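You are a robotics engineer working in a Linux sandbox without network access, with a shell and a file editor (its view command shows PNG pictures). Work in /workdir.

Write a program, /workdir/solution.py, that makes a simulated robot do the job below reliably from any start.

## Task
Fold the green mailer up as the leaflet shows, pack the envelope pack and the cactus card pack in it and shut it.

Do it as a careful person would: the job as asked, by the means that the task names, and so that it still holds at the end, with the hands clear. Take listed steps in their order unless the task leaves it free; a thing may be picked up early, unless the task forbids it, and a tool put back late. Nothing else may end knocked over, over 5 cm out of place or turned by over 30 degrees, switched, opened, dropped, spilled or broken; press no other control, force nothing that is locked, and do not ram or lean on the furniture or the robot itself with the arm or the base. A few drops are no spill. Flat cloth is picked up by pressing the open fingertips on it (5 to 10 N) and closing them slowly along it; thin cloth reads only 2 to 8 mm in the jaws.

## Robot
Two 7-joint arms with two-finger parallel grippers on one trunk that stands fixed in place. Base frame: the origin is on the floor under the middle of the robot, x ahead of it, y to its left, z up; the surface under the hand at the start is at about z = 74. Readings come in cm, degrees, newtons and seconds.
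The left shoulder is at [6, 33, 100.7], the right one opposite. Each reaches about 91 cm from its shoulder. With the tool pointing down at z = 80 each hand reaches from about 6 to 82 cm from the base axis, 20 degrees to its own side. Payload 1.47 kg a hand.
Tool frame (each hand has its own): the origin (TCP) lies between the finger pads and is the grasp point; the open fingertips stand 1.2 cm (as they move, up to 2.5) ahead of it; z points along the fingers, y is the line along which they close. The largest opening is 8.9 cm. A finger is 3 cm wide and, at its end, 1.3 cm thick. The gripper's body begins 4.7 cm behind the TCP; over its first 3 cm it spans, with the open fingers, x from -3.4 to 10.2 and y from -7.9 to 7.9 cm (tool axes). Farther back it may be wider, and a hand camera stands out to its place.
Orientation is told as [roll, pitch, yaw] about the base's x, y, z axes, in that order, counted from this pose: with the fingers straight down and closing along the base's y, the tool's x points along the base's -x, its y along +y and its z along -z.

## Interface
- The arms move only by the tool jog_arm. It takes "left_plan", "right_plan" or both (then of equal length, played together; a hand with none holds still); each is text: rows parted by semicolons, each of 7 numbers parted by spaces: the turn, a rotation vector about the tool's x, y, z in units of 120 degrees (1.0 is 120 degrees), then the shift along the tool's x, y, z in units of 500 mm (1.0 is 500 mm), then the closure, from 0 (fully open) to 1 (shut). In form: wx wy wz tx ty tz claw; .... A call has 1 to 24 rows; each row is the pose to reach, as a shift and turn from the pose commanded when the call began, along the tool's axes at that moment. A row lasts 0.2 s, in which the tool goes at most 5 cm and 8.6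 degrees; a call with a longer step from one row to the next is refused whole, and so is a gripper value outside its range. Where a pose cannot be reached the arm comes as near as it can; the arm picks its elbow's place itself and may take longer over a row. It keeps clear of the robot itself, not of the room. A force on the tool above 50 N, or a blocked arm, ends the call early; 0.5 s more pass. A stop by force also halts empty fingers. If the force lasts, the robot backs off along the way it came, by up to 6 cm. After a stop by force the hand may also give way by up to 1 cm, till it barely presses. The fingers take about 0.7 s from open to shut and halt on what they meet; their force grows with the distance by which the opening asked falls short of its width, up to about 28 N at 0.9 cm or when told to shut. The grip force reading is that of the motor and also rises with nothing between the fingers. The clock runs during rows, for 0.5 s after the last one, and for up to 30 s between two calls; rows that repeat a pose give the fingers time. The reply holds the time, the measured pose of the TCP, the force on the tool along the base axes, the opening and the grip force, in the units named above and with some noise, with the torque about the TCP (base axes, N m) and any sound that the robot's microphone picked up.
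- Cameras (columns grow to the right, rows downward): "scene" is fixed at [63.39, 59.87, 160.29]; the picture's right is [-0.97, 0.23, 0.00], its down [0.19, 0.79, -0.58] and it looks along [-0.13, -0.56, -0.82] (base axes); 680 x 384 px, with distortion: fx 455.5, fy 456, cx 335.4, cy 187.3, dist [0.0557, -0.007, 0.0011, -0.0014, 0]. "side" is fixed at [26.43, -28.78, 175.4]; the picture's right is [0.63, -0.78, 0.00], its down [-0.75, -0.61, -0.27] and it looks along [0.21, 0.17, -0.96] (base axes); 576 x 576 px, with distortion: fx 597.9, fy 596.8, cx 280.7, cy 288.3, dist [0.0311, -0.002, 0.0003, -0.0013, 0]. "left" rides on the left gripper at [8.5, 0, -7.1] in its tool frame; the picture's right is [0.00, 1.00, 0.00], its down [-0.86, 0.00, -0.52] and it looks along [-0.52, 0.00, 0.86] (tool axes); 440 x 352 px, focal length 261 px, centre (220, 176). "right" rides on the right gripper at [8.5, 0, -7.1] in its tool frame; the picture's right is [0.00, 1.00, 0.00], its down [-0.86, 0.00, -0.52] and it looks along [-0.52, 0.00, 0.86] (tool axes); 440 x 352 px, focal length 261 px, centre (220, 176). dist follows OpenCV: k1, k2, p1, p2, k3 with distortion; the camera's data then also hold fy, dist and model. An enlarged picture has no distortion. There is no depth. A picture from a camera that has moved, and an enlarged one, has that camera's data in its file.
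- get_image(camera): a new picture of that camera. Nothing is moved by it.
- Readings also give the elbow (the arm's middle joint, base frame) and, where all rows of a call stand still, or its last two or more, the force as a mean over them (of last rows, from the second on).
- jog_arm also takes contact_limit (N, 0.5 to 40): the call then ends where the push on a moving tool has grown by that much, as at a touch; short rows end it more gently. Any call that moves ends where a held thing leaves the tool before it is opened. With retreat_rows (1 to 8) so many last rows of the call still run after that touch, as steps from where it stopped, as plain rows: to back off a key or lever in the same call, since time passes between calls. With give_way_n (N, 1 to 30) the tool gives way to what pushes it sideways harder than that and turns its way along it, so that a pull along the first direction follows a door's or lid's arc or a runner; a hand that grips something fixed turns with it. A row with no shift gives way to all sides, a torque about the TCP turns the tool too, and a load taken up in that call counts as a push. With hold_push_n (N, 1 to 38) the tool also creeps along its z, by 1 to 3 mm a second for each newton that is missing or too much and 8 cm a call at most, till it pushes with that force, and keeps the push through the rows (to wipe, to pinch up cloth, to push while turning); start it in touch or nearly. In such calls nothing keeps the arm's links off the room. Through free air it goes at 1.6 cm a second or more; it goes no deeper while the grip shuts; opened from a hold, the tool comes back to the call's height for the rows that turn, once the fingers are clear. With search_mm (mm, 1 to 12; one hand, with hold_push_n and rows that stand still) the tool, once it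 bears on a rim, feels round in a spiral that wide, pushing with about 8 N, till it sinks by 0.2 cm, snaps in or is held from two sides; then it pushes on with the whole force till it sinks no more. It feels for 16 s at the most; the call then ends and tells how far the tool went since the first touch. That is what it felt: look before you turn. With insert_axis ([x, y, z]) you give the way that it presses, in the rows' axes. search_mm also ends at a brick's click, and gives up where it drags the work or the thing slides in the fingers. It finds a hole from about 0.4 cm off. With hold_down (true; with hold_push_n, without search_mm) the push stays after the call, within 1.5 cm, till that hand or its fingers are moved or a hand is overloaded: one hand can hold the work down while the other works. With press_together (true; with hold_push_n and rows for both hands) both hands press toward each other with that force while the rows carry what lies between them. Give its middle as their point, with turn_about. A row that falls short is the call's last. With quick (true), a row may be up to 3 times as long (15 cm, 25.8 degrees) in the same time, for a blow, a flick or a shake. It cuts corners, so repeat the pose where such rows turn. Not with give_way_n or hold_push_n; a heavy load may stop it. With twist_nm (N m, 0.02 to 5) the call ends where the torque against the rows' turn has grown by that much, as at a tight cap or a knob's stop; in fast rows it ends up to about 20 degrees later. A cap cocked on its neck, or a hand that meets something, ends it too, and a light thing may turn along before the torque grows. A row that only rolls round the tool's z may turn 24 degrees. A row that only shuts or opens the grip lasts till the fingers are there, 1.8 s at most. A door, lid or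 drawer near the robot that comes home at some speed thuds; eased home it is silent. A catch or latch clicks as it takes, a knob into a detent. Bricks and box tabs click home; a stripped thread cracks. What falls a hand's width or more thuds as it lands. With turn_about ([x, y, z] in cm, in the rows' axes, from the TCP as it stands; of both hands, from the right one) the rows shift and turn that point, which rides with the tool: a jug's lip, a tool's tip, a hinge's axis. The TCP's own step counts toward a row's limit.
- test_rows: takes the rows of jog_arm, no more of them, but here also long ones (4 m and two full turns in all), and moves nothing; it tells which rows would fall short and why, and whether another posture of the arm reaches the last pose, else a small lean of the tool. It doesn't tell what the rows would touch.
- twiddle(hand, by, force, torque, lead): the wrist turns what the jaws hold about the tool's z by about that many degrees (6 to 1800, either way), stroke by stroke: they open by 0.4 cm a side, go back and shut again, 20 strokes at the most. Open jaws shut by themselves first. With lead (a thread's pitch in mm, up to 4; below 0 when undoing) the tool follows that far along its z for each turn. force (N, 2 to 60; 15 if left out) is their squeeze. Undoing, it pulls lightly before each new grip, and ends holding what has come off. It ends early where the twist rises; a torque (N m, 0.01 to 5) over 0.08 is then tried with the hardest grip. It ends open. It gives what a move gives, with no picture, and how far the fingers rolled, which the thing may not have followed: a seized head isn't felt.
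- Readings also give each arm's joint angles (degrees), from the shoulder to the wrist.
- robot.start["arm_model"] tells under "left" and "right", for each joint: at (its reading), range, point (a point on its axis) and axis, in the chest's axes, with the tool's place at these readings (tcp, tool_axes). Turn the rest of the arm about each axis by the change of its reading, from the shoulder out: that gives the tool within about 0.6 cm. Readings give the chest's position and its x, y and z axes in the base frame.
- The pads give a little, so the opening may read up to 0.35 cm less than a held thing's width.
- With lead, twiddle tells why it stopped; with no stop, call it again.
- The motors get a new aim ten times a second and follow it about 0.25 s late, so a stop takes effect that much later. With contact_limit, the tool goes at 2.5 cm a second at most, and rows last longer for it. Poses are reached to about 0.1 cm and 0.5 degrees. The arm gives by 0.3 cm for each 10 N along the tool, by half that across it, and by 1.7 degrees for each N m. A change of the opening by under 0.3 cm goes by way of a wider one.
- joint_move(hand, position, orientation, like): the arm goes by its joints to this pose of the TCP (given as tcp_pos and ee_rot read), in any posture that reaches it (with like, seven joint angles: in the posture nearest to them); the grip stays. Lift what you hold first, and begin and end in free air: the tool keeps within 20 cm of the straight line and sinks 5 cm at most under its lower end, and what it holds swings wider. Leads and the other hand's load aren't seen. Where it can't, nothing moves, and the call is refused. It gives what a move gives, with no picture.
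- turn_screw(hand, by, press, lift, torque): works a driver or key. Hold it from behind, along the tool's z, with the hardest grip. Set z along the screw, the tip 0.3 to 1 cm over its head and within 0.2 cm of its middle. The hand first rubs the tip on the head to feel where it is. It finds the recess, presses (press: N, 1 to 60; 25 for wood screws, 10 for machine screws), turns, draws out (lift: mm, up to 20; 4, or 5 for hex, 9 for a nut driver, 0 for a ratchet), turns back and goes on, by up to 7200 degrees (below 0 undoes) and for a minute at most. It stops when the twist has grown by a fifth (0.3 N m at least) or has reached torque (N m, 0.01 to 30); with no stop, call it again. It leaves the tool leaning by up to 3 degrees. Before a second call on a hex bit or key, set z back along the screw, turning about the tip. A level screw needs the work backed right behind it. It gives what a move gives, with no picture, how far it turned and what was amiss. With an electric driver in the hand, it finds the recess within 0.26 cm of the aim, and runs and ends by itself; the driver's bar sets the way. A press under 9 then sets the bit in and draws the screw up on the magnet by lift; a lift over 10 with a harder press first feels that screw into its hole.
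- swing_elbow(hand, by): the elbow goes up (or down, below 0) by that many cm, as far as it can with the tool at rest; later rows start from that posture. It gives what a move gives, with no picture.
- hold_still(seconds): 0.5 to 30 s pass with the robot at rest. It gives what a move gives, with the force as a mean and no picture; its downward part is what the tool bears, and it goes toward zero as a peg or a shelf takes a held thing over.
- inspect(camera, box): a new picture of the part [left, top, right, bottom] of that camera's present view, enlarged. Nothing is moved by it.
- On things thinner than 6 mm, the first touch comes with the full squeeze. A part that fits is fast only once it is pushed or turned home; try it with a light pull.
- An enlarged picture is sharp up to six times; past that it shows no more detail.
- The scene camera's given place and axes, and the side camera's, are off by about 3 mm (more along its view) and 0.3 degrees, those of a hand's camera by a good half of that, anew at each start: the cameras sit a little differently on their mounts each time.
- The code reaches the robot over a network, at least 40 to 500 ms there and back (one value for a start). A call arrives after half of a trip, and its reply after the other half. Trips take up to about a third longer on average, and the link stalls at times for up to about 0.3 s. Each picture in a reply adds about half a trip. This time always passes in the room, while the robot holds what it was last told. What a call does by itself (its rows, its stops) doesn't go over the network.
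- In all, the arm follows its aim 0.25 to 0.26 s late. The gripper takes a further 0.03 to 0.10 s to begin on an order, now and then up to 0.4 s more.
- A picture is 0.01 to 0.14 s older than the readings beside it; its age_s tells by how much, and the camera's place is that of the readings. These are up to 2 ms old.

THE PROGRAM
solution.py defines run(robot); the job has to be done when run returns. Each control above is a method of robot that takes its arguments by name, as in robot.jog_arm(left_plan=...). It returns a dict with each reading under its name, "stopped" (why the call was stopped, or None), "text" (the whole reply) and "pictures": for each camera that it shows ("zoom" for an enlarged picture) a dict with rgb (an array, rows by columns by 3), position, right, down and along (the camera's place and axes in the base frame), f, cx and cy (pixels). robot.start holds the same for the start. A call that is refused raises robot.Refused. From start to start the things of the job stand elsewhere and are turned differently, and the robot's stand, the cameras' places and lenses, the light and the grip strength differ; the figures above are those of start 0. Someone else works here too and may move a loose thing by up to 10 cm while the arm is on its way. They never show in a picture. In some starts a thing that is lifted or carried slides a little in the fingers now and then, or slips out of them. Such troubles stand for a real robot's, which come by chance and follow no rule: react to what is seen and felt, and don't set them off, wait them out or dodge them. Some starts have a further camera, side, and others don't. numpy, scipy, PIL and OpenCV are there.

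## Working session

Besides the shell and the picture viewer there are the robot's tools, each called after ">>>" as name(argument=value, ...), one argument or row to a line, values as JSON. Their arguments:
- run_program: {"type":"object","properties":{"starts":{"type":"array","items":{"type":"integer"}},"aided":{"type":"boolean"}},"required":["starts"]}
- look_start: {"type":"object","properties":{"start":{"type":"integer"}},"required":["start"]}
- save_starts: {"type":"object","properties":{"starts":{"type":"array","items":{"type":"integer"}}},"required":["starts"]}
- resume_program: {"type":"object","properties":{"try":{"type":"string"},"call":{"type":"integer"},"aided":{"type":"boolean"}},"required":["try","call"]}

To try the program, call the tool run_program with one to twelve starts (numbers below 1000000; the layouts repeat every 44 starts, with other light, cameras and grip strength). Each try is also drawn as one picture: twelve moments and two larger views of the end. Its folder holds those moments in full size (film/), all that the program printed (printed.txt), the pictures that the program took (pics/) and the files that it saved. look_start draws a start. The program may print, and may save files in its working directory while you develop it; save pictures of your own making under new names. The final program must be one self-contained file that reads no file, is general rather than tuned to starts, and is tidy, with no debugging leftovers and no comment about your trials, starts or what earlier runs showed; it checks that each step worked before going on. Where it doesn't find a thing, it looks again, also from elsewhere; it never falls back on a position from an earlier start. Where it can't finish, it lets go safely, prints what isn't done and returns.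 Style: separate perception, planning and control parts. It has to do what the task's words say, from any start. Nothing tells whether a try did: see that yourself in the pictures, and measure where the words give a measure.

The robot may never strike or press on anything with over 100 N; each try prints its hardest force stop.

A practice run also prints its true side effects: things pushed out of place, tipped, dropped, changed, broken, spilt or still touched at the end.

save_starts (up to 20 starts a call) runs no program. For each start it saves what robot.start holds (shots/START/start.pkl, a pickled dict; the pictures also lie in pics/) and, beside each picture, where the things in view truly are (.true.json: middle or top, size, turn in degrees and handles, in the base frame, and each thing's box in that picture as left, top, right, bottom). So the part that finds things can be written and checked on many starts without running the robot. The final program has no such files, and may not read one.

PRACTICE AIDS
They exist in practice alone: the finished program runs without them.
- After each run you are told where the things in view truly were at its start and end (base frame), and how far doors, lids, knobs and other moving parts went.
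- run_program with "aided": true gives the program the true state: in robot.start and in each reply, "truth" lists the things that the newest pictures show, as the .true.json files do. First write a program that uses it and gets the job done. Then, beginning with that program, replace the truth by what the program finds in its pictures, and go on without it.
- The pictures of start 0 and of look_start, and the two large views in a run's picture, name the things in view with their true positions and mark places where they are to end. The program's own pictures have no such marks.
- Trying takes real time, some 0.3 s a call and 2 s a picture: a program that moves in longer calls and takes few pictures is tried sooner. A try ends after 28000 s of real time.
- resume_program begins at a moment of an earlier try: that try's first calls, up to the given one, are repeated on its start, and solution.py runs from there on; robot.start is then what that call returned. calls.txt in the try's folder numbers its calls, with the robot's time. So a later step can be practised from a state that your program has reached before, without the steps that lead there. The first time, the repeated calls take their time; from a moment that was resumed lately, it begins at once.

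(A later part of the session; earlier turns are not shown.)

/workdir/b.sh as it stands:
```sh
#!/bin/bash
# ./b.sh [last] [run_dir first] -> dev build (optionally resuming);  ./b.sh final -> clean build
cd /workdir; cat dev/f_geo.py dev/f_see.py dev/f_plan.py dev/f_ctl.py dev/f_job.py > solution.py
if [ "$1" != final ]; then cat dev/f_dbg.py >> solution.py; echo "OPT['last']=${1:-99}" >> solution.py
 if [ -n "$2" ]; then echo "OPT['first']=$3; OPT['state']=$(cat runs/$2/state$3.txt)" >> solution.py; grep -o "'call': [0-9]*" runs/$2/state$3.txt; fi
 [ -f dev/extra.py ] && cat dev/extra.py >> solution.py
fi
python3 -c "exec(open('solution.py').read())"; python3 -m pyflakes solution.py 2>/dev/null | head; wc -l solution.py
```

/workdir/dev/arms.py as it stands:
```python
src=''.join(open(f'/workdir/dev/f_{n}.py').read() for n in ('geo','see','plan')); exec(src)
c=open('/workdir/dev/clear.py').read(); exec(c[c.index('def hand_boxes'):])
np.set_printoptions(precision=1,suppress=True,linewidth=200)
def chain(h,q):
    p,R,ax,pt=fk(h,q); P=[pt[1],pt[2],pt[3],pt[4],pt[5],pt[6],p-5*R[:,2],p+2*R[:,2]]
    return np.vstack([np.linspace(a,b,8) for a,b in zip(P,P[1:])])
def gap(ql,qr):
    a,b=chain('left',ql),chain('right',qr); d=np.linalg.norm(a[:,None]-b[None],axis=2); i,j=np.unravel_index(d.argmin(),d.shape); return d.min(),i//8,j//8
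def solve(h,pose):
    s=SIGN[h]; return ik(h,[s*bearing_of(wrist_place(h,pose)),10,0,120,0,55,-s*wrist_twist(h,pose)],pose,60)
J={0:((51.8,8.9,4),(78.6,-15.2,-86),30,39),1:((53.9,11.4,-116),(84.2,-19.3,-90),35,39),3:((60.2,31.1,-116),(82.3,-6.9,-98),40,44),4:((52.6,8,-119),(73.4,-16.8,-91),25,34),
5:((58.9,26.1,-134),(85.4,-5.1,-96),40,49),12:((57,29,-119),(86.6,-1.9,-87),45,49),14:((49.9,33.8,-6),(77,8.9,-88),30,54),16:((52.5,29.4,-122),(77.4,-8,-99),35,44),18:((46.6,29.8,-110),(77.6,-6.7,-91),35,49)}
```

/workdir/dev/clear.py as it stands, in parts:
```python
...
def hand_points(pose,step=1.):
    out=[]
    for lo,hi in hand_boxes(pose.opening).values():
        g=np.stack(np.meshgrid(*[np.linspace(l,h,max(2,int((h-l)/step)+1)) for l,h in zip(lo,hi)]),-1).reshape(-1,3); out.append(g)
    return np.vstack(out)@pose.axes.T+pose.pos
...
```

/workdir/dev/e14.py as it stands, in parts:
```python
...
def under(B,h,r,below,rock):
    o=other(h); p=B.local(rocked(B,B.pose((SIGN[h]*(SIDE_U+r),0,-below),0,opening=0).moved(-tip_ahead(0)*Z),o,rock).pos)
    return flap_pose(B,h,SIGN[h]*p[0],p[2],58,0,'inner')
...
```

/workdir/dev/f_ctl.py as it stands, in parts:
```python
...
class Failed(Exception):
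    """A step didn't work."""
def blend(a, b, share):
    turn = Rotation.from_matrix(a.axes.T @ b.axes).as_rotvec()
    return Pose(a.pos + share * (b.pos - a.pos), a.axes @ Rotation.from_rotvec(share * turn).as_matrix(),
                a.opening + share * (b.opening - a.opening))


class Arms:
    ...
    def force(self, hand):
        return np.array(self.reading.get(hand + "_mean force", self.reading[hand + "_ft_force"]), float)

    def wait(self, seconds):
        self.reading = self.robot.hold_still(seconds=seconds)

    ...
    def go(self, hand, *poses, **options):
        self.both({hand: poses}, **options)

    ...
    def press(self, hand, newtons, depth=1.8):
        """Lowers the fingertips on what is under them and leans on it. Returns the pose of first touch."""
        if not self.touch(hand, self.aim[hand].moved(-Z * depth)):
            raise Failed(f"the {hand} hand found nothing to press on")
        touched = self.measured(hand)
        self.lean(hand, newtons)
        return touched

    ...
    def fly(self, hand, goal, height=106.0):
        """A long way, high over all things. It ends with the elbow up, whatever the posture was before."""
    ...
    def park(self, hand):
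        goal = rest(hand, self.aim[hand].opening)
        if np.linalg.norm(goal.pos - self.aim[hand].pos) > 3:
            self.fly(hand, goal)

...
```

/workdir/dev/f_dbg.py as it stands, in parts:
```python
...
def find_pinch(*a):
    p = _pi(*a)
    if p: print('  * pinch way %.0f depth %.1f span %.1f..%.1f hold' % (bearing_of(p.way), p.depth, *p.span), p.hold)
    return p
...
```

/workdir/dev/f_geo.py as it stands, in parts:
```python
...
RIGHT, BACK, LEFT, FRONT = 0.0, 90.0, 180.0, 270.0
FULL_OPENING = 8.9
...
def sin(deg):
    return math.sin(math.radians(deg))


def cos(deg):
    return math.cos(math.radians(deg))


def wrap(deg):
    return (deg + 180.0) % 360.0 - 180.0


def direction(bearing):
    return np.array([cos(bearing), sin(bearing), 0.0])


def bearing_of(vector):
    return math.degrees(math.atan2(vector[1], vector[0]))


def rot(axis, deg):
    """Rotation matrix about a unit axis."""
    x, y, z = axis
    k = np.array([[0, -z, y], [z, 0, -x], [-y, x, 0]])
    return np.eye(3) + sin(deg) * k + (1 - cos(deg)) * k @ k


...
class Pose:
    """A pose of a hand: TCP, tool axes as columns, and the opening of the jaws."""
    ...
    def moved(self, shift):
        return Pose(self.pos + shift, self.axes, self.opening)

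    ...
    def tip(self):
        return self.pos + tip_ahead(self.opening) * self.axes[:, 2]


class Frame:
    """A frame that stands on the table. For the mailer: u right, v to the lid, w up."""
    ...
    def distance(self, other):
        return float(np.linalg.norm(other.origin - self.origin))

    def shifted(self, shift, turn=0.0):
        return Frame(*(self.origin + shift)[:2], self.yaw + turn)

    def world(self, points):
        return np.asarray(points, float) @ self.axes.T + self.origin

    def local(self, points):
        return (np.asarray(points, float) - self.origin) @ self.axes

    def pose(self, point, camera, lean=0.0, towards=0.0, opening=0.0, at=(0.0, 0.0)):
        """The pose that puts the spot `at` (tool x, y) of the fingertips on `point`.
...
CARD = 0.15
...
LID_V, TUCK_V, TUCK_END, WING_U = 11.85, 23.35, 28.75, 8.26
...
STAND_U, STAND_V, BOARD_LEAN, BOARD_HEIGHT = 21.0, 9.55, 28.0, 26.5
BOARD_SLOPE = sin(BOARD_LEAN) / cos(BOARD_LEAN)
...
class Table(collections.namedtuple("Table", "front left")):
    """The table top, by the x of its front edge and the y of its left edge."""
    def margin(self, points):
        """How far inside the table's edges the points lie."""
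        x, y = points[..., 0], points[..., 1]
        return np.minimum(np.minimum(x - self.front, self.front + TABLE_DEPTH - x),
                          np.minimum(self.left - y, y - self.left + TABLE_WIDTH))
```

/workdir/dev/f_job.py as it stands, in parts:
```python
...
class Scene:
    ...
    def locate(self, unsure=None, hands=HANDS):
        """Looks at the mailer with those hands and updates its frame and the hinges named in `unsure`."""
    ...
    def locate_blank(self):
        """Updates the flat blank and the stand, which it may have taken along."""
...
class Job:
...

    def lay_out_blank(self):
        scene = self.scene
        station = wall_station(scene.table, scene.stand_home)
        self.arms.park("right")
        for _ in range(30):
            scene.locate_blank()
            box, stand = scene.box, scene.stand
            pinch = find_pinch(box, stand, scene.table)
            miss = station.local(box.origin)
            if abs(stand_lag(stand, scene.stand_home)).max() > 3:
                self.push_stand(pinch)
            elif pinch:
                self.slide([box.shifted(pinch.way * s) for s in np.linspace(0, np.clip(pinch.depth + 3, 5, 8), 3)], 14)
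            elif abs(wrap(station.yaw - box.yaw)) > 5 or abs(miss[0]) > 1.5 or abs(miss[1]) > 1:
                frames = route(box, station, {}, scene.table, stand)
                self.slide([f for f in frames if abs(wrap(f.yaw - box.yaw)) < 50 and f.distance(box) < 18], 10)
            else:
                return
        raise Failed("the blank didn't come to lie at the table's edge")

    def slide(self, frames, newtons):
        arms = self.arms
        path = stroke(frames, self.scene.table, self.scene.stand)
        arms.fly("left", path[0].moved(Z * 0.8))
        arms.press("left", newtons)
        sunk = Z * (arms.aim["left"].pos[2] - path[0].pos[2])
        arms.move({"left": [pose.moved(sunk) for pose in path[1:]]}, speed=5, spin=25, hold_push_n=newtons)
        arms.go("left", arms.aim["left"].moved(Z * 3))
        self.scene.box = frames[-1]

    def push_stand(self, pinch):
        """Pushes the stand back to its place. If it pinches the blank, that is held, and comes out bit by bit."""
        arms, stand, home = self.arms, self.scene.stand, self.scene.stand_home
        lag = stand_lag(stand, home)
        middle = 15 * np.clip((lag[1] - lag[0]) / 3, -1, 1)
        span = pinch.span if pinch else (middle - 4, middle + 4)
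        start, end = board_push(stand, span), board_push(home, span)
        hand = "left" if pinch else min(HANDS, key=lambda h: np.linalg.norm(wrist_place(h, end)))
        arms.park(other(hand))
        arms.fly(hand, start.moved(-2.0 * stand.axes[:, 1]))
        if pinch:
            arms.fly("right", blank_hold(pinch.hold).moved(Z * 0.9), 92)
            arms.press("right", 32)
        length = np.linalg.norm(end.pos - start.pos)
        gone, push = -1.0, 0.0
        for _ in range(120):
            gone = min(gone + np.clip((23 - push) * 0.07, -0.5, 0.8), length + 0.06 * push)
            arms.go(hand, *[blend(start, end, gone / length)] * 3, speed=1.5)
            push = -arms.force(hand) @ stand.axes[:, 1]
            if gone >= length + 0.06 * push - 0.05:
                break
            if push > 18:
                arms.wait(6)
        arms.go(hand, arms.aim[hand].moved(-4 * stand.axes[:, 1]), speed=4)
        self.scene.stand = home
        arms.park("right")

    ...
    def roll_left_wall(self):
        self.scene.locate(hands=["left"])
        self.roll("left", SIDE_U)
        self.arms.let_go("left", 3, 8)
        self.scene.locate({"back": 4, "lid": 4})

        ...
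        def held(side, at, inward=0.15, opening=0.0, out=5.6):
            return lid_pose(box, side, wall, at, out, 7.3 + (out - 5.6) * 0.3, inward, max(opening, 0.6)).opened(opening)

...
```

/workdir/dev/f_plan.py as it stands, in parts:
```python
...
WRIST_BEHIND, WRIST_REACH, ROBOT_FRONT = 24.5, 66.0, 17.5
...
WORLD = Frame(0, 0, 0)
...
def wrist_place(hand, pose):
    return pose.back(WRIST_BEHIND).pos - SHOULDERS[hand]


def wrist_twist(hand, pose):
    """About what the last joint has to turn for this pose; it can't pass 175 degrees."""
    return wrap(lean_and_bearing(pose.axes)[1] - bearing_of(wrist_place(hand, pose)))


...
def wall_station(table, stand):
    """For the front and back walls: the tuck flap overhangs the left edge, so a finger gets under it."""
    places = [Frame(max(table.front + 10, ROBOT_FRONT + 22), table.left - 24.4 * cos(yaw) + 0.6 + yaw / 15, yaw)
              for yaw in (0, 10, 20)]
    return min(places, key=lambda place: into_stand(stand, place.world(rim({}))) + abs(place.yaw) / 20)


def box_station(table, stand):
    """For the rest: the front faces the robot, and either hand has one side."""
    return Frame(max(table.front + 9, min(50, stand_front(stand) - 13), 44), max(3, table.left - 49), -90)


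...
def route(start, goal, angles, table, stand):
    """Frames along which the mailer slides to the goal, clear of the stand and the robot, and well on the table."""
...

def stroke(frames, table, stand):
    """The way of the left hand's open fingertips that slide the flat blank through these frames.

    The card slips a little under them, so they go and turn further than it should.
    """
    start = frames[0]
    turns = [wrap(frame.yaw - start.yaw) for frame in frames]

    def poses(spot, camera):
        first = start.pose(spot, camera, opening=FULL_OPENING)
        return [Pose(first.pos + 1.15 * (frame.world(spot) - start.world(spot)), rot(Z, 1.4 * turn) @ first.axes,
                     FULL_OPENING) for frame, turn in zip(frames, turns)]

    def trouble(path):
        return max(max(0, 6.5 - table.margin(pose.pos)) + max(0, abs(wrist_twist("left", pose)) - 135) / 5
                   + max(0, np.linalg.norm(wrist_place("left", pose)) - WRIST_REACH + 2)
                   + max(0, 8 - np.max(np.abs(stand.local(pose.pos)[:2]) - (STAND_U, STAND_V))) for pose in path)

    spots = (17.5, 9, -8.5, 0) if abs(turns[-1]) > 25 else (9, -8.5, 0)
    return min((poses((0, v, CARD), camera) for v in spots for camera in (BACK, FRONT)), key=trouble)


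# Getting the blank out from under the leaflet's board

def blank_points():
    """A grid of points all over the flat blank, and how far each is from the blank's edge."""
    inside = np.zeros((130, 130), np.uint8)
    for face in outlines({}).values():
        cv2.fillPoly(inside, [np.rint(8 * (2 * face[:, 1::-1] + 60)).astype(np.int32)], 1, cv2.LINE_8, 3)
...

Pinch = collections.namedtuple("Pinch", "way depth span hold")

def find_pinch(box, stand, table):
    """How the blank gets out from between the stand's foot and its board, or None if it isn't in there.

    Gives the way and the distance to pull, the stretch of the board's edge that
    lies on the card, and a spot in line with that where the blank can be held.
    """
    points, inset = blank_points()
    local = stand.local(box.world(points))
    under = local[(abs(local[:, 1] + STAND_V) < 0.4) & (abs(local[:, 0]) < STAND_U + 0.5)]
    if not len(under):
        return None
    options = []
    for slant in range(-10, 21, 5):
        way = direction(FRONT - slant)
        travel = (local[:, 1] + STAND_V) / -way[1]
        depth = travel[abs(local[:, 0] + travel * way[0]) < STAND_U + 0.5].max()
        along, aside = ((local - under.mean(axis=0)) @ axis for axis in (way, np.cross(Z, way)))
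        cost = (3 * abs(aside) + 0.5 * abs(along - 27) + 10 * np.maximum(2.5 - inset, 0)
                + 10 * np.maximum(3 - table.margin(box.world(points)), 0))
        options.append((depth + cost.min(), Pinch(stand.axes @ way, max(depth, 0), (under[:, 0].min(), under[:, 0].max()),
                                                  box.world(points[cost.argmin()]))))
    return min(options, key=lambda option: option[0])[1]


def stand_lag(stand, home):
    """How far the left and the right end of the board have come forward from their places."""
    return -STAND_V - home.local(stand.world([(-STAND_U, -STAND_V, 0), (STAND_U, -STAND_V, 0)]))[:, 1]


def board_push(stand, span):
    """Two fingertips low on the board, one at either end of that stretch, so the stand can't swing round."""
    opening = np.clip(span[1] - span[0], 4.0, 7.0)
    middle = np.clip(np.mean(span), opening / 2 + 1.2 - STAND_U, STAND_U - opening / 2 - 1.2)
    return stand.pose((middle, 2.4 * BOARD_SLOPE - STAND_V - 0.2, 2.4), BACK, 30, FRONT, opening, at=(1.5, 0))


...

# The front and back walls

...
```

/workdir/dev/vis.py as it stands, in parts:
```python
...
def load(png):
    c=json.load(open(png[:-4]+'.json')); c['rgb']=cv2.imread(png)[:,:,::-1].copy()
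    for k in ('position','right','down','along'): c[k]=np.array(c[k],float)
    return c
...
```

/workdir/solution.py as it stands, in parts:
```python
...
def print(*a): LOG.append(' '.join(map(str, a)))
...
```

```bash
cd /workdir && ls runs/025_start16/film runs/025_start16/pics; grep -n "def \|lean\|push" runs/025_start16/solution.py | tail -30; python3 - <<'E'
from PIL import Image
im=Image.open('/workdir/runs/025_start16/film.png'); print(im.size)
E
```

```text
runs/025_start16/film:
00_0s.png
01_12s.png
02_18s.png
03_29s.png
04_40s.png
05_61s.png
06_73s.png
07_96s.png
08_120s.png
09_144s.png
10_152s.png
11_164s.png

runs/025_start16/pics:
000_left.json
000_left.png
000_right.json
000_right.png
000_scene.json
000_scene.png
000_side.json
000_side.png
004_side.json
004_side.png
017_side.json
017_side.png
027_zoom.json
027_zoom.png
068_zoom.json
068_zoom.png
504:def release(A,B,h):
506:def ears(A,B,h):
508:        first=ear_push(B,UP,h,end,0,1.2)
510:        A.go(h,*[ear_push(B,UP,h,end,a) for a in (0,20,40,60,80,100,120,135,150,150,150)],speed=8); show(A,B,end+' ear',[h],True)
511:        p=ear_push(B,UP,h,end,80); A.go(h,*[ear_push(B,UP,h,end,a) for a in (120,100,80)],p.moved(-8*p.axes[:,2]),speed=12); show(A,B,'off',[h])
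512:def flap(A,B,h):
524:def chain_push(B,along,hinge,angle,radius,lean):
525:    return wall_push(B,BACK,along,hinge+radius*cos(angle),radius*sin(angle),lean)
526:def back_wall(A):
528:    path=[wall_push(B,BACK,u,*s) for s in ((32,4,55),(32,-2.3,55),(26.2,-2.3,55),(26,1.5,58),(24,9,68),(20.5,10.2,72))]
535:    tip=lambda a:chain_push(B,u,-WALL_V,a,np.interp(a,(21,70),(28.2,27.8)),np.interp(a,(21,45,70),(72,72,58)))
538:    A.go('left',*map(tip,(60,50,40,30)),wall_push(B,BACK,u,19.4,8.6,64),speed=16); show(A,B,'down',['left'])
541:    up=lambda a:chain_push(B,u,WALL_V,a,np.interp(a,(32,100),(16,16.6)),np.interp(a,(32,60,100),(64,64,50)))
546:        A.go('left',wall_push(B,BACK,u,*s),speed=10); show(A,B,'in',['left'])
550:    A.go('left',*wall_arc(B,BACK,u,(130,110,90,75)),wall_push(B,BACK,u,13,5,42),speed=10); show(A,B,'back',['left'])
552:    A.go('left',wall_push(B,BACK,u,22,10,42))
553:def front_wall(A):
558:    A.travel('right',wall_push(B,FRONT,u,14,1.6,25),86)
559:    A.go('right',wall_push(B,FRONT,u,10.4,1.6,25),speed=6); show(A,B,'under',['right'])
563:    A.go('right',*wall_arc(B,FRONT,u,(130,110,90,75)),wall_push(B,FRONT,u,13,5,42),speed=10); show(A,B,'back',['right'])
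568:def jam(A):
577:    r=A.move({'left':[Pose(p.pos+d,p.axes,FULL_OPENING)]},speed=4,hold_push_n=14)
583:    push=lambda s:C.pose(P+(0.9,0,1.5)+s*direction(b),40,45,230)
585:    A.travel('right',push(-2.5),90)
587:    print(A.move({'left':[A.aim['left']]*12},hold_push_n=35,hold_down=True))
590:    s=0; A.move({'right':[push(s)]*3},speed=3); t0=A.reading['t']
595:        r=A.move({'right':[push(s)]*3},speed=3)
601:    A.go('right',push(s-5)); snap(A,C,'scene',7,s*.5*direction(b))
602:def chain(A):
612:def run(robot):
(1280, 1000)
```

View /workdir/runs/025_start16/film.png

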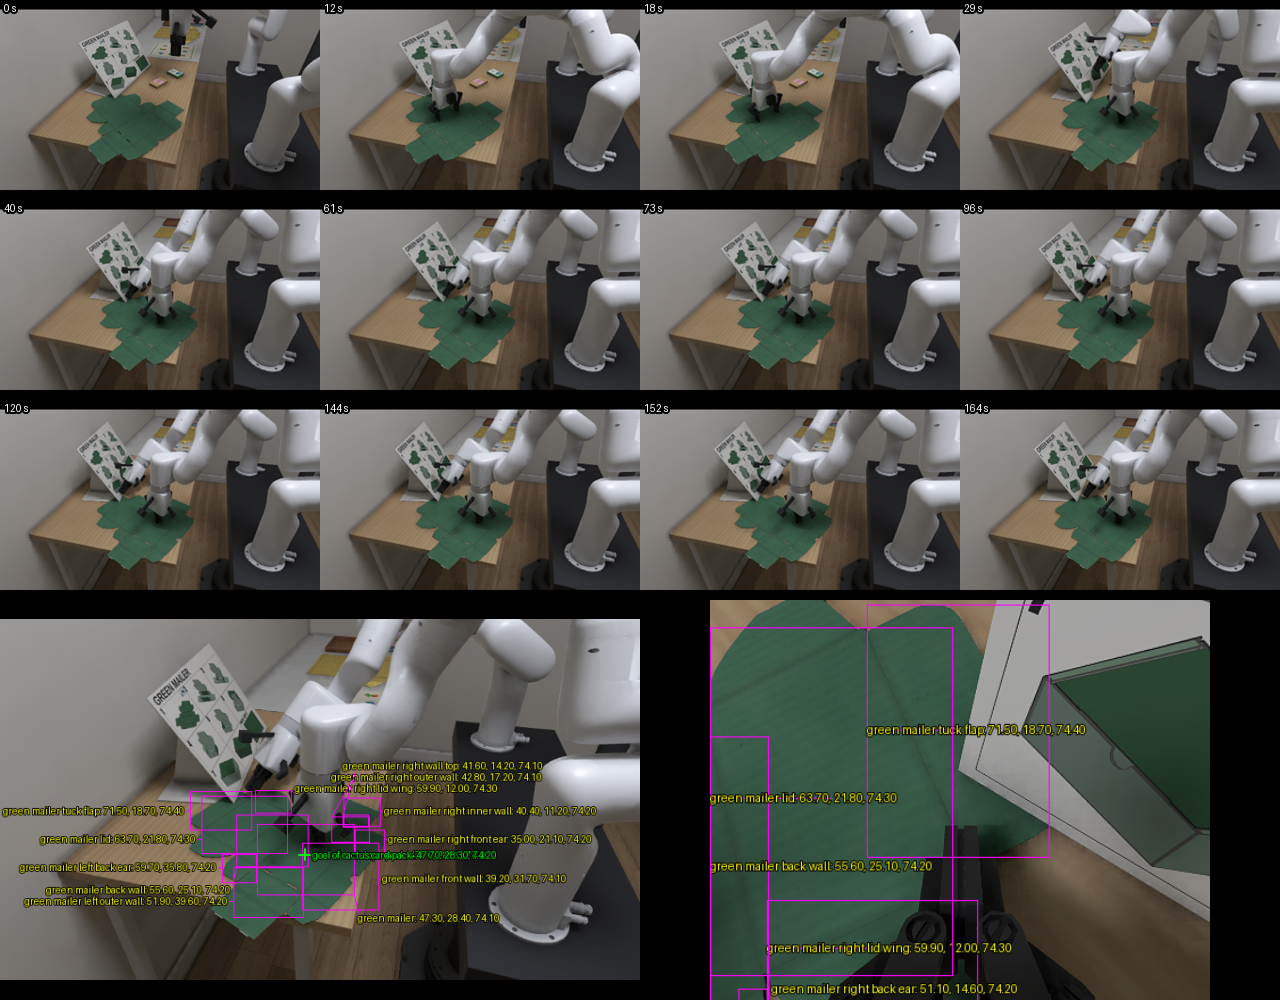

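```bash
cd /workdir && cat dev/lay.py | head -30; python3 - <<'E'
import json,glob
for s in range(20):
    T={}
    for f in glob.glob(f'/workdir/shots/{s}/pics/*.true.json')+glob.glob(f'/workdir/shots/{s}/*.true.json'):
        d=json.load(open(f)); d=d if isinstance(d,list) else d.get('things',d)
        for t in d: T[t['name']]=t
    print(s,[(n[:4],*T[n]['centre'][:2],T[n]['yaw']) for n in ('green mailer','mailer leaflet','envelope pack','cactus card pack') if n in T])
E
```

```text
exec(open('dev/geo.py').read()); exec(open('dev/vis.py').read())
import glob,os,sys
def truths(s):
    T={}
    for f in glob.glob(f'shots/{s}/pics/*.true.json'):
        d=json.load(open(f)); d=d if isinstance(d,list) else d.get('things',d)
        for t in d: T[t['name']]=t
    return T
def top(s,xr=(20,105),yr=(-30,60),k=5,cam='scene'):
    f=f'shots/{s}/pics/000_{cam}.png'
    if not os.path.exists(f): f=f'shots/{s}/pics/000_scene.png'
    im=gam(ortho(load(f),(0,0,74),(1,0,0),(0,1,0),xr,yr,k),.7).copy(); m=truths(s)['green mailer']
    B=Frame(*m['centre'],m['yaw'])
    for n,p in outlines({}).items():
        q=B.world(p); cv2.polylines(im,[np.int32(np.c_[(q[:,0]-xr[0])*k,(yr[1]-q[:,1])*k]*8)],True,(255,255,0),1,cv2.LINE_AA,3)
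    cv2.putText(im,str(s),(5,20),0,.7,(255,0,0),2); return im
0 [('gree', 51.8, 8.9, 4.0), ('enve', 59.1, -14.4, 133.0), ('cact', 39.2, -22.9, 137.0)]
1 [('gree', 53.9, 11.4, -116.0), ('enve', 64.4, -21.3, 106.0), ('cact', 43.5, -22.8, -164.0)]
2 [('gree', 43.6, 23.2, -62.0), ('enve', 56.8, -2.8, -124.0), ('cact', 42.1, -8.2, -73.0)]
3 [('gree', 60.2, 31.1, -116.0), ('mail', 82.3, -6.9, -98.0), ('enve', 47.6, -1.7, 79.0), ('cact', 57.2, -13.8, -152.0)]
4 [('gree', 52.6, 8.0, -119.0), ('mail', 73.4, -16.8, -91.0), ('enve', 54.9, -24.9, -127.0), ('cact', 33.4, -19.6, 130.0)]
5 [('gree', 58.9, 26.1, -134.0), ('enve', 62.0, -6.3, -111.0), ('cact', 48.4, -17.4, -145.0)]
6 [('gree', 47.8, 14.5, -88.0), ('enve', 54.3, -16.0, -169.0), ('cact', 60.9, -26.8, 49.0)]
7 [('gree', 63.8, 27.3, 164.0), ('enve', 60.3, -19.0, 129.0), ('cact', 45.8, -23.1, -59.0)]
8 [('gree', 62.2, 20.2, -79.0), ('enve', 70.1, -18.9, -143.0), ('cact', 57.6, -24.2, -114.0)]
9 [('gree', 50.6, 24.8, -61.0), ('enve', 47.2, -15.6, 44.0), ('cact', 60.2, -2.8, 18.0)]
10 [('gree', 43.7, 13.9, -79.0), ('mail', 73.9, -19.0, -90.0), ('enve', 49.0, -15.3, -35.0), ('cact', 37.1, -19.8, -63.0)]
11 [('gree', 59.4, 13.9, -117.0), ('enve', 50.2, -14.4, 69.0), ('cact', 64.6, -23.8, -85.0)]
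12 [('gree', 57.0, 29.0, -119.0), ('enve', 63.5, -4.6, -167.0), ('cact', 60.5, -16.9, 134.0)]
13 [('gree', 57.1, 23.3, -80.0), ('enve', 64.9, -12.1, -168.0), ('cact', 51.4, -7.0, -39.0)]
14 [('gree', 49.9, 33.8, -6.0), ('mail', 77.0, 8.9, -88.0), ('enve', 57.4, 2.7, -12.0), ('cact', 41.2, -7.0, -114.0)]
15 [('gree', 57.0, 4.7, -74.0), ('enve', 61.6, -25.7, 67.0), ('cact', 49.9, -28.3, 142.0)]
16 [('gree', 52.5, 29.4, -122.0), ('mail', 77.4, -8.0, -99.0), ('enve', 53.9, -5.7, 61.0), ('cact', 47.0, -18.1, -33.0)]
17 [('gree', 53.9, 11.3, -73.0), ('mail', 77.9, -17.1, -93.0), ('enve', 55.9, -30.8, 70.0), ('cact', 41.7, -18.3, -73.0)]
18 [('gree', 46.6, 29.8, -110.0), ('mail', 77.6, -6.7, -91.0), ('enve', 51.1, -17.1, -24.0), ('cact', 47.8, -4.7, -96.0)]
19 [('gree', 41.2, 26.7, -107.0), ('enve', 49.5, -3.7, -171.0), ('cact', 49.2, -16.5, -76.0)]
```

```bash
cd /workdir
cat > /tmp/t1.py <<'E'
exec(open('/workdir/dev/arms.py').read())
def push(stand,u,lean,az):
    return stand.pose((u,2.0*BOARD_SLOPE-STAND_V-0.5,2.0),BACK+az,lean,FRONT+az)
def board_clear(stand,pose):
    P=stand.local(hand_points(pose)); P=P[np.linalg.norm(P-stand.local(pose.tip()),axis=1)>2.6]
    P=P[abs(P[:,0])<22]
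    return (-(P[:,1]+STAND_V-P[:,2]*BOARD_SLOPE)*cos(28)).min(),P[:,2].min()
for n,(b,st,e,L) in J.items():
    B,S,T=Frame(*b),Frame(*st),Table(e,L); p=find_pinch(B,S,T)
    d=np.clip(1.5*p.depth+2,6,9); B1,S1=B.shifted(p.way*d),S.shifted(p.way*d); p1=find_pinch(B1,S1,T)
    print(n,'way %.0f depth %.1f span %.1f %.1f'%(bearing_of(p.way),p.depth,*p.span),'hold',p1.hold[:2])
    u=np.clip(np.mean(p1.span),-19.5,19.5)
    for lean,az in ((50,35),(58,35),(58,42)):
        o=''
        for hl,ht in ((0,0),(20,110)):
            H=WORLD.pose((*p1.hold[:2],CARD),90,hl,ht); ql,el,_=solve('left',H)
            for s in (S1,S.shifted(p.way*2)):
                P=push(s,u,lean,az); qr,er,_=solve('right',P)
                o+=' | gap %.0f'%gap(ql,qr)[0]
                if hl==0: o+=' reach %.0f j6 %.0f j7 %.0f e%.1f'%(np.linalg.norm(wrist_place('right',P)),qr[5],qr[6],er)
            o+=' L: j4 %.0f j6 %.0f j7 %.0f e%.1f'%(ql[3],ql[5],ql[6],el)
        print('   ',lean,az,'clear %.1f %.1f'%board_clear(S1,push(S1,u,lean,az)),o)
E
python3 /tmp/t1.py
```

```text
0 way 164 depth 2.7 span -21.4 -20.4 hold [35.2 14.3]
    50 35 clear 1.3 2.1  | gap 23 reach 48 j6 -31 j7 -18 e0.0 | gap 25 reach 51 j6 -27 j7 -26 e0.0 L: j4 154 j6 23 j7 123 e0.0 | gap 27 | gap 28 L: j4 159 j6 11 j7 54 e0.0
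    58 35 clear 1.5 1.8  | gap 24 reach 47 j6 -44 j7 -19 e0.0 | gap 25 reach 49 j6 -38 j7 -29 e0.0 L: j4 154 j6 23 j7 123 e0.0 | gap 26 | gap 27 L: j4 159 j6 11 j7 54 e0.0
    58 42 clear 0.9 1.8  | gap 24 reach 47 j6 -38 j7 -49 e0.0 | gap 25 reach 50 j6 -33 j7 -58 e0.0 L: j4 154 j6 23 j7 123 e0.0 | gap 27 | gap 28 L: j4 159 j6 11 j7 54 e0.0
1 way 165 depth 6.4 span -21.3 -11.7 hold [40.1  6.7]
    50 35 clear 1.3 2.1  | gap 19 reach 49 j6 -30 j7 -25 e0.0 | gap 22 reach 54 j6 -21 j7 -37 e0.0 L: j4 137 j6 28 j7 128 e0.0 | gap 23 | gap 26 L: j4 147 j6 8 j7 74 e0.0
    58 35 clear 1.5 1.8  | gap 19 reach 47 j6 -42 j7 -27 e0.0 | gap 22 reach 53 j6 -32 j7 -40 e0.0 L: j4 137 j6 28 j7 128 e0.0 | gap 22 | gap 24 L: j4 147 j6 8 j7 74 e0.0
    58 42 clear 0.9 1.8  | gap 20 reach 48 j6 -36 j7 -58 e0.0 | gap 23 reach 54 j6 -25 j7 -69 e0.0 L: j4 137 j6 28 j7 128 e0.0 | gap 23 | gap 26 L: j4 147 j6 8 j7 74 e0.0
3 way 152 depth 6.6 span -21.4 -16.8 hold [43.8 30.5]
    50 35 clear 1.3 2.1  | gap 23 reach 60 j6 -10 j7 39 e0.0 | gap 29 reach 63 j6 -7 j7 24 e0.0 L: j4 148 j6 25 j7 94 e0.0 | gap 25 | gap 32 L: j4 150 j6 24 j7 44 e0.0
    58 35 clear 1.5 1.8  | gap 23 reach 59 j6 -21 j7 44 e0.0 | gap 29 reach 61 j6 -19 j7 27 e0.0 L: j4 148 j6 25 j7 94 e0.0 | gap 25 | gap 31 L: j4 150 j6 24 j7 44 e0.0
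    58 42 clear 0.9 1.8  | gap 24 reach 58 j6 -26 j7 18 e0.0 | gap 31 reach 61 j6 -21 j7 2 e0.0 L: j4 148 j6 25 j7 94 e0.0 | gap 26 | gap 32 L: j4 150 j6 24 j7 44 e0.0
4 way 159 depth 17.3 span -21.4 -2.9 hold [31.5  8. ]
    50 35 clear 1.3 2.1  | gap 21 reach 39 j6 -43 j7 -7 e0.0 | gap 24 reach 44 j6 -36 j7 -27 e0.0 L: j4 152 j6 24 j7 134 e0.0 | gap 24 | gap 28 L: j4 157 j6 6 j7 60 e0.0
    58 35 clear 1.5 1.8  | gap 21 reach 38 j6 -57 j7 -8 e0.0 | gap 25 reach 43 j6 -48 j7 -29 e0.0 L: j4 152 j6 24 j7 134 e0.0 | gap 24 | gap 27 L: j4 157 j6 6 j7 60 e0.0
    58 42 clear 0.9 1.8  | gap 22 reach 38 j6 -53 j7 -44 e0.0 | gap 24 reach 43 j6 -42 j7 -64 e0.0 L: j4 152 j6 24 j7 134 e0.0 | gap 24 | gap 27 L: j4 157 j6 6 j7 60 e0.0
5 way 169 depth 6.4 span -21.5 -6.5 hold [43.1 21.3]
    50 35 clear 1.3 2.1  | gap 22 reach 57 j6 -18 j7 21 e0.0 | gap 27 reach 62 j6 -10 j7 8 e0.0 L: j4 146 j6 25 j7 107 e0.0 | gap 25 | gap 29 L: j4 151 j6 18 j7 52 e0.0
    58 35 clear 1.5 1.8  | gap 21 reach 55 j6 -30 j7 22 e0.0 | gap 26 reach 60 j6 -22 j7 9 e0.0 L: j4 146 j6 25 j7 107 e0.0 | gap 24 | gap 28 L: j4 151 j6 18 j7 52 e0.0
    58 42 clear 0.9 1.8  | gap 23 reach 55 j6 -31 j7 -3 e0.0 | gap 27 reach 60 j6 -22 j7 -15 e0.0 L: j4 146 j6 25 j7 107 e0.0 | gap 25 | gap 29 L: j4 151 j6 18 j7 52 e0.0
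12 way 163 depth 7.7 span -21.4 -11.3 hold [48.9 22.2]
    50 35 clear 1.3 2.1  | gap 16 reach 59 j6 -15 j7 2 e0.0 | gap 22 reach 64 j6 -7 j7 -11 e0.0 L: j4 135 j6 29 j7 104 e0.0 | gap 18 | gap 25 L: j4 141 j6 21 j7 58 e0.0
    58 35 clear 1.5 1.8  | gap 16 reach 58 j6 -27 j7 2 e0.0 | gap 22 reach 62 j6 -19 j7 -12 e0.0 L: j4 135 j6 29 j7 104 e0.0 | gap 18 | gap 24 L: j4 141 j6 21 j7 58 e0.0
    58 42 clear 0.9 1.8  | gap 18 reach 58 j6 -26 j7 -23 e0.0 | gap 23 reach 62 j6 -16 j7 -37 e0.0 L: j4 135 j6 29 j7 104 e0.0 | gap 19 | gap 25 L: j4 141 j6 21 j7 58 e0.0
14 way 177 depth 4.4 span -21.5 -17.9 hold [33.1 37.1]
    50 35 clear 1.3 2.1  | gap 22 reach 62 j6 -8 j7 40 e0.0 | gap 27 reach 65 j6 -1 j7 27 e0.0 L: j4 169 j6 21 j7 81 e0.0 | gap 25 | gap 30 L: j4 166 j6 29 j7 29 e0.0
    58 35 clear 1.5 1.8  | gap 22 reach 60 j6 -19 j7 45 e0.0 | gap 27 reach 64 j6 -13 j7 32 e0.0 L: j4 169 j6 21 j7 81 e0.0 | gap 24 | gap 29 L: j4 166 j6 29 j7 29 e0.0
    58 42 clear 0.9 1.8  | gap 24 reach 59 j6 -24 j7 19 e0.0 | gap 29 reach 63 j6 -16 j7 7 e0.0 L: j4 169 j6 21 j7 81 e0.0 | gap 25 | gap 31 L: j4 166 j6 29 j7 29 e0.0
16 way 161 depth 5.3 span -21.4 -15.3 hold [38.6 27.5]
    50 35 clear 1.3 2.1  | gap 23 reach 55 j6 -19 j7 49 e0.0 | gap 28 reach 58 j6 -15 j7 32 e0.0 L: j4 158 j6 22 j7 100 e0.0 | gap 25 | gap 31 L: j4 160 j6 22 j7 42 e0.0
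    58 35 clear 1.5 1.8  | gap 22 reach 53 j6 -29 j7 54 e0.0 | gap 28 reach 56 j6 -27 j7 35 e0.0 L: j4 158 j6 22 j7 100 e0.0 | gap 25 | gap 30 L: j4 160 j6 22 j7 42 e0.0
    58 42 clear 0.9 1.8  | gap 24 reach 53 j6 -34 j7 25 e0.0 | gap 30 reach 56 j6 -30 j7 9 e0.0 L: j4 158 j6 22 j7 100 e0.0 | gap 26 | gap 32 L: j4 160 j6 22 j7 42 e0.0
18 way 159 depth 2.2 span -21.3 -19.8 hold [38.1 25.5]
    50 35 clear 1.3 2.1  | gap 23 reach 55 j6 -21 j7 21 e0.0 | gap 26 reach 57 j6 -19 j7 11 e0.0 L: j4 158 j6 22 j7 103 e0.0 | gap 25 | gap 29 L: j4 160 j6 20 j7 43 e0.0
    58 35 clear 1.5 1.8  | gap 23 reach 53 j6 -34 j7 22 e0.0 | gap 26 reach 55 j6 -31 j7 12 e0.0 L: j4 158 j6 22 j7 103 e0.0 | gap 25 | gap 28 L: j4 160 j6 20 j7 43 e0.0
    58 42 clear 0.9 1.8  | gap 24 reach 53 j6 -35 j7 -4 e0.0 | gap 28 reach 55 j6 -31 j7 -13 e0.0 L: j4 158 j6 22 j7 103 e0.0 | gap 26 | gap 29 L: j4 160 j6 20 j7 43 e0.0
```

```bash
cd /workdir && python3 -c "
M=eval(open('dev/arm_model.txt').read()); print(M['left']['range'])"; sed -n '/#### 2/,/#### 3/p' runs/046_start2/log.txt | grep -v "stand\|stopped in row" | cut -c1-110 | head -50
```

```text
[[-175.0, 175.0], [-116.0, 118.0], [-175.0, 175.0], [-3.0, 181.0], [-175.0, 175.0], [-95.0, 178.0], [-175.0, 175.0]]
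#### 2 laying out the blank call 35 t=60
  * fit call 38 v1 s1 err(-0.10,-0.08|0.5) q0.000 
45 78s slide:1053 L(-5.1,5.6,0.2)w8.9F(3,2,10) GM(41.1,26.6,74.1|-47) 
47 80s slide:1054 L(-5.0,6.0,3.2)w8.9 
  * fit call 51 v1 s1 err(0.04,-0.19|-0.1) q0.000 
59 103s slide:1053 L(-2.9,6.3,0.1)w8.9F(4,2,10) GM(38.6,27.0,74.1|-32) 
61 106s slide:1054 L(-2.8,6.5,3.2)w8.9 
  * fit call 65 v1 s1 err(-0.04,-0.12|0.3) q0.000 
72 127s slide:1053 L(-1.2,7.4,0.1)w8.9F(4,1,10) GM(37.7,26.7,74.1|-28) 
74 130s slide:1054 L(-0.9,7.5,3.0)w8.9 
  * fit call 78 v1 s1 err(0.04,-0.12|0.8) q0.002 
84 150s slide:1053 L(-0.8,8.4,0.2)w8.9F(2,-0,11) GM(39.5,25.5,74.1|-11) 
86 152s slide:1054 L(-0.9,8.5,3.0)w8.9 
  * fit call 90 v1 s1 err(-0.02,-0.19|0.4) q0.003 
95 172s slide:1053 L(-0.4,8.2,0.1)w8.9F(3,-1,9) 
97 174s slide:1054 L(-0.3,8.2,3.2)w8.9 
  * fit call 101 v1 s1 err(-0.10,-0.04|-0.0) q0.003 
106 193s slide:1053 L(-0.2,8.5,0.2)w8.9F(0,0,11) 
108 195s slide:1054 L(-0.0,8.6,3.1)w8.9 
  * fit call 112 v1 s1 err(-0.19,-0.19|0.3) q0.002 
118 216s slide:1053 L(-0.3,8.7,0.1)w8.9F(-1,0,9) GM(39.7,25.1,74.1|-7) 
120 218s slide:1054 L(-0.4,8.6,3.1)w8.9 
  * fit call 124 v1 s1 err(-0.13,-0.06|0.3) q0.003 
130 239s slide:1053 L(-0.4,8.8,0.1)w8.9F(2,-1,9) 
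131 240s slide:1054 L(-0.7,8.8,2.5)w8.9 
  * fit call 135 v1 s1 err(-0.10,-0.08|0.5) q0.003 
141 261s slide:1053 L(-0.1,8.8,0.1)w8.9F(-0,-1,11) 
142 262s slide:1054 L(-0.8,8.7,2.4)w8.9 
  * fit call 146 v1 s1 err(-0.03,0.02|0.1) q0.003 
153 284s slide:1053 L(-0.1,8.9,0.2)w8.9F(3,-1,9) 
154 285s slide:1054 L(-0.4,8.7,2.9)w8.9 
  * fit call 158 v1 s1 err(-0.03,-0.07|0.6) q0.002 
163 304s slide:1053 L(-0.1,8.9,0.1)w8.9F(-1,0,9) 
164 306s slide:1054 L(-0.2,8.7,2.8)w8.9 
  * fit call 168 v1 s1 err(0.07,-0.11|0.7) q0.002 
175 328s slide:1053 L(0.1,8.8,0.3)w8.9F(1,-1,8) 
176 328s slide:1054 L(-0.2,9.1,2.5)w8.9 
  * fit call 180 v1 s1 err(-0.04,0.03|-0.1) q0.003 
185 348s slide:1053 L(-0.0,9.0,0.2)w8.9F(0,1,9) 
186 349s slide:1054 L(-0.5,9.0,2.6)w8.9 
  * fit call 190 v1 s1 err(0.04,-0.26|-0.0) q0.001 
197 371s slide:1053 L(-0.1,8.8,0.2)w8.9F(-0,-1,11) 
198 372s slide:1054 L(-0.2,9.0,2.7)w8.9 
  * fit call 202 v1 s1 err(-0.06,-0.02|0.1) q0.002 
#### 3 raising the back wall call 202 t=377
```

```bash
cd /workdir && python3 - <<'E'
import re
p=open('dev/f_plan.py').read()
a=p.index('def board_push'); b=p.index('# The front and back walls')
p=p[:a]+'''def board_push(stand, along):
    """The right hand's shut fingers low on the board. The hand lies back to its shoulder, clear of the left arm."""
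    return stand.pose((along, 2 * BOARD_SLOPE - STAND_V - 0.5, 2), BACK + 42, 55, FRONT + 42)


'''+p[b:]
a=p.index('def stroke'); b=p.index('# Getting the blank out')
p=p[:a]+'''def stroke(frames, table, stand):
    """The way of the left hand's open fingertips that slide the flat blank through these frames.

    The card slips a little under them, so they go and turn further than it should. It turns
    with them only while it slides, so where the way is too short for the turn they stir as well.
    """
    start = frames[0]
    steps = np.array([(*(frame.origin - start.origin)[:2], wrap(frame.yaw - start.yaw)) for frame in frames])
    laps = max(0, math.ceil((abs(steps[-1, 2]) / 2 - start.distance(frames[-1]) - 2) / 12))
    share = np.linspace(0, 1, 9 + 8 * laps)
    steps = np.array([np.interp(share, np.linspace(0, 1, len(steps)), column) for column in steps.T]).T

    def poses(spot, camera):
        first = start.pose(spot, camera, opening=FULL_OPENING)
        return [Pose(first.pos + 1.15 * (start.shifted((x, y, 0), turn).world(spot) - start.world(spot))
                     + 2 * (direction(360 * laps * s) - X), rot(Z, 1.15 * turn) @ first.axes, FULL_OPENING)
                for s, (x, y, turn) in zip(share, steps)]

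    def trouble(path):
        return max(max(0, 6.5 - table.margin(pose.pos)) + max(0, abs(wrist_twist("left", pose)) - 135) / 5
                   + max(0, np.linalg.norm(wrist_place("left", pose)) - WRIST_REACH + 2)
                   + max(0, 8 - np.max(np.abs(stand.local(pose.pos)[:2]) - (STAND_U, STAND_V))) for pose in path)

    spots = (17.5, 9, -8.5, 0) if abs(steps[-1, 2]) > 25 else (9, -8.5, 0)
    return min((poses((0, v, CARD), camera) for v in spots for camera in (BACK, FRONT)), key=trouble)


'''+p[b:]
p=p.replace("table.left - 24.4 * cos(yaw) + 0.6 + yaw / 15, yaw)","table.left - 22.6 * cos(yaw) - 2 * sin(yaw), yaw)")
p=p.replace('''def box_station(''','''def at_station(box, station):
    """Whether the tuck flap lies within 2 cm of its place over the edge, and the rest of the blank about right."""
    flap = (2, TUCK_V, 0)
    return (abs(box.world(flap)[1] - station.world(flap)[1]) < 2 and abs(box.origin[0] - station.origin[0]) < 2.5
            and abs(wrap(box.yaw - station.yaw)) < 8)


def box_station(''')
open('dev/f_plan.py','w').write(p)

j=open('dev/f_job.py').read()
a=j.index('    def lay_out_blank'); b=j.index('    def slide')
j=j[:a]+'''    def lay_out_blank(self):
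        scene = self.scene
        station = wall_station(scene.table, scene.stand_home)
        self.arms.park("right")
        for _ in range(40):
            scene.locate_blank()
            box, stand = scene.box, scene.stand
            pinch, lag = find_pinch(box, stand, scene.table), stand_lag(stand, scene.stand_home)
            if pinch:
                wanted = np.clip(1.5 * pinch.depth + 3, 6, 9)
                room = np.interp(pinch.middle, (-STAND_U, STAND_U), lag)
                if room > 0.6 * wanted:
                    self.push_stand(pinch.middle, pinch.hold)
                else:
                    self.slide([box, box.shifted(pinch.way * max(wanted - room, 4))], 14)
            elif lag.mean() > 2:
                self.push_stand(np.clip(12.6 * (lag[1] - lag[0]) / lag.mean(), -17, 17))
            elif not at_station(box, station):
                frames = route(box, station, {}, scene.table, stand)
                self.slide([f for f in frames if abs(wrap(f.yaw - box.yaw)) < 62 and f.distance(box) < 20], 10)
            else:
                return
        raise Failed("the blank didn't come to lie at the table's edge")

'''+j[b:]
a=j.index('    def push_stand'); b=j.index('    # The front and back walls')
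j=j[:a]+'''    def push_stand(self, along, hold=None):
        """Pushes the stand back toward its place. A blank that it pinches is held, and creeps out bit by bit."""
        arms, stand = self.arms, self.scene.stand
        start, end = board_push(stand, along), board_push(self.scene.stand_home, along)
        arms.park("left")
        arms.fly("right", start.moved(-2.0 * stand.axes[:, 1]), 96)
        if hold is not None:
            arms.fly("left", WORLD.pose((*hold[:2], CARD + 0.9), 45), 96)
            arms.press("left", 33)
        length = np.linalg.norm(end.pos - start.pos)
        gone, push, hardest = -1.0, 0.0, 0.0
        while gone < length - 1 + 0.06 * push and (hardest < 15 or push > 7):
            gone += np.clip((23 - push) * 0.07, 0.02, 0.8)
            arms.go("right", *[blend(start, end, gone / length)] * 3, speed=1.5)
            push = -arms.force("right") @ stand.axes[:, 1]
            hardest = max(hardest, push)
            if push > 30:
                break
            if push > 18:
                arms.wait(8)
        arms.go("right", arms.aim["right"].moved(-4 * stand.axes[:, 1]), speed=4)
        if hold is not None:
            arms.go("left", arms.aim["left"].moved(Z * 3))
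            arms.park("left")
        self.scene.stand = stand.shifted((end.pos - start.pos) * min(1, gone / length))
        arms.park("right")

'''+j[b:]
j=j.replace('''        self.scene.locate(hands=["left"])
''','''        self.scene.locate({"back": 4, "lid": 4}, ["left"])
''')
open('dev/f_job.py','w').write(j)
p=open('dev/f_plan.py').read()
p=p.replace('"way depth span hold"','"way depth middle hold"')
p=p.replace('''    Gives the way and the distance to pull, the stretch of the board's edge that
    lies on the card, and a spot in line with that where the blank can be held.''','''    Gives the way and the distance to pull, the middle of the stretch of the board's
    edge that lies on the card, and a spot in line with that where the blank can be held.''')
p=p.replace('''    options = []
    for slant''','''    middle = np.clip((under[:, 0].min() + under[:, 0].max()) / 2, 1.5 - STAND_U, STAND_U - 1.5)
    options = []
    for slant''')
p=p.replace('''Pinch(stand.axes @ way, max(depth, 0), (under[:, 0].min(), under[:, 0].max()),
                                                  box.world(points[cost.argmin()]))))''','''Pinch(stand.axes @ way, max(depth, 0), middle, box.world(points[cost.argmin()]))))''')
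open('dev/f_plan.py','w').write(p)
d=open('dev/f_dbg.py').read()
d=d.replace("span %.1f..%.1f hold' % (bearing_of(p.way), p.depth, *p.span)","mid %.1f hold' % (bearing_of(p.way), p.depth, p.middle)")
open('dev/f_dbg.py','w').write(d)
E
./b.sh 2 && python3 dev/mock.py
```

```text
1426 solution.py
layout 1
  warn pick 1006 right reach 70 twist 11
  warn slide 1059 left reach 68 twist -1
  warn fold_ears 1175 right reach 39 twist -150
  warn fold_ears 1176 right reach 41 twist -171
  warn fold_ears 1174 right reach 41 twist -150
  warn fold_ears 1175 left reach 38 twist 154
  warn fold_ears 1176 left reach 39 twist 163
  warn shut_lid 1295 right reach 38 twist 179
  warn shut_lid 1297 right reach 35 twist 180
  warn shut_lid 1299 right reach 34 twist 179
  warn shut_lid 1302 right reach 44 twist -175
  warn shut_lid 1303 right reach 43 twist -175
  warn shut_lid 1305 right reach 43 twist -175
  warn look 900 right reach 46 twist -175
The mailer is folded, packed and shut.
  calls 378 t=763 []
layout 12
  warn pick 1006 right reach 70 twist 1
  warn pick 1011 right reach 77 twist 6
  warn pick 1012 right reach 76 twist 7
  warn put 1023 right reach 75 twist 7
  warn make_room 998 right reach 68 twist 21
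  warn slide 1059 left reach 68 twist 28
  warn raise_back_wall 1099 left reach 73 twist 47
  warn raise_back_wall 1101 right reach 69 twist -127
  warn raise_back_wall 1103 left reach 71 twist 47
  warn fold_ears 1175 right reach 44 twist -160
  warn fold_ears 1176 right reach 45 twist -169
  warn fold_ears 1175 left reach 42 twist 153
  warn fold_ears 1176 left reach 42 twist 161
  warn shut_lid 1295 right reach 40 twist -176
  warn shut_lid 1297 right reach 38 twist -176
  warn shut_lid 1299 right reach 37 twist -176
  warn shut_lid 1302 right reach 48 twist -172
  warn shut_lid 1303 right reach 47 twist -172
  warn shut_lid 1305 right reach 46 twist -172
  warn look 900 right reach 49 twist -172
The mailer is folded, packed and shut.
  calls 376 t=759 []
layout 14
  warn pick 1006 right reach 72 twist -3
  warn raise_front_wall 1128 right reach 56 twist -150
  warn raise_front_wall 1129 right reach 58 twist -151
  warn raise_front_wall 1131 right reach 58 twist -151
  warn fold_ears 1175 right reach 40 twist -153
  warn fold_ears 1176 right reach 42 twist -174
  warn fold_ears 1173 right reach 43 twist -152
  warn fold_ears 1174 right reach 42 twist -152
  warn fold_ears 1175 left reach 37 twist 151
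  warn fold_ears 1176 left reach 38 twist 161
  warn shut_lid 1295 right reach 39 twist 177
  warn shut_lid 1297 right reach 36 twist 177
  warn shut_lid 1299 right reach 35 twist 177
  warn shut_lid 1302 right reach 46 twist -177
  warn shut_lid 1303 right reach 45 twist -177
  warn shut_lid 1305 right reach 45 twist -177
  warn look 900 right reach 48 twist -177
The mailer is folded, packed and shut.
  calls 360 t=719 []
layout 10
  warn fold_ears 1175 right reach 39 twist -150
  warn fold_ears 1176 right reach 41 twist -171
  warn fold_ears 1174 right reach 41 twist -150
  warn fold_ears 1175 left reach 38 twist 154
  warn fold_ears 1176 left reach 39 twist 163
  warn shut_lid 1295 right reach 38 twist 179
  warn shut_lid 1297 right reach 35 twist 180
  warn shut_lid 1299 right reach 34 twist 179
  warn shut_lid 1302 right reach 44 twist -175
  warn shut_lid 1303 right reach 43 twist -175
  warn shut_lid 1305 right reach 43 twist -175
  warn look 900 right reach 46 twist -175
The mailer is folded, packed and shut.
  calls 326 t=659 []
```

```bash
cd /workdir && ./b.sh
```

```text
1426 solution.py
```

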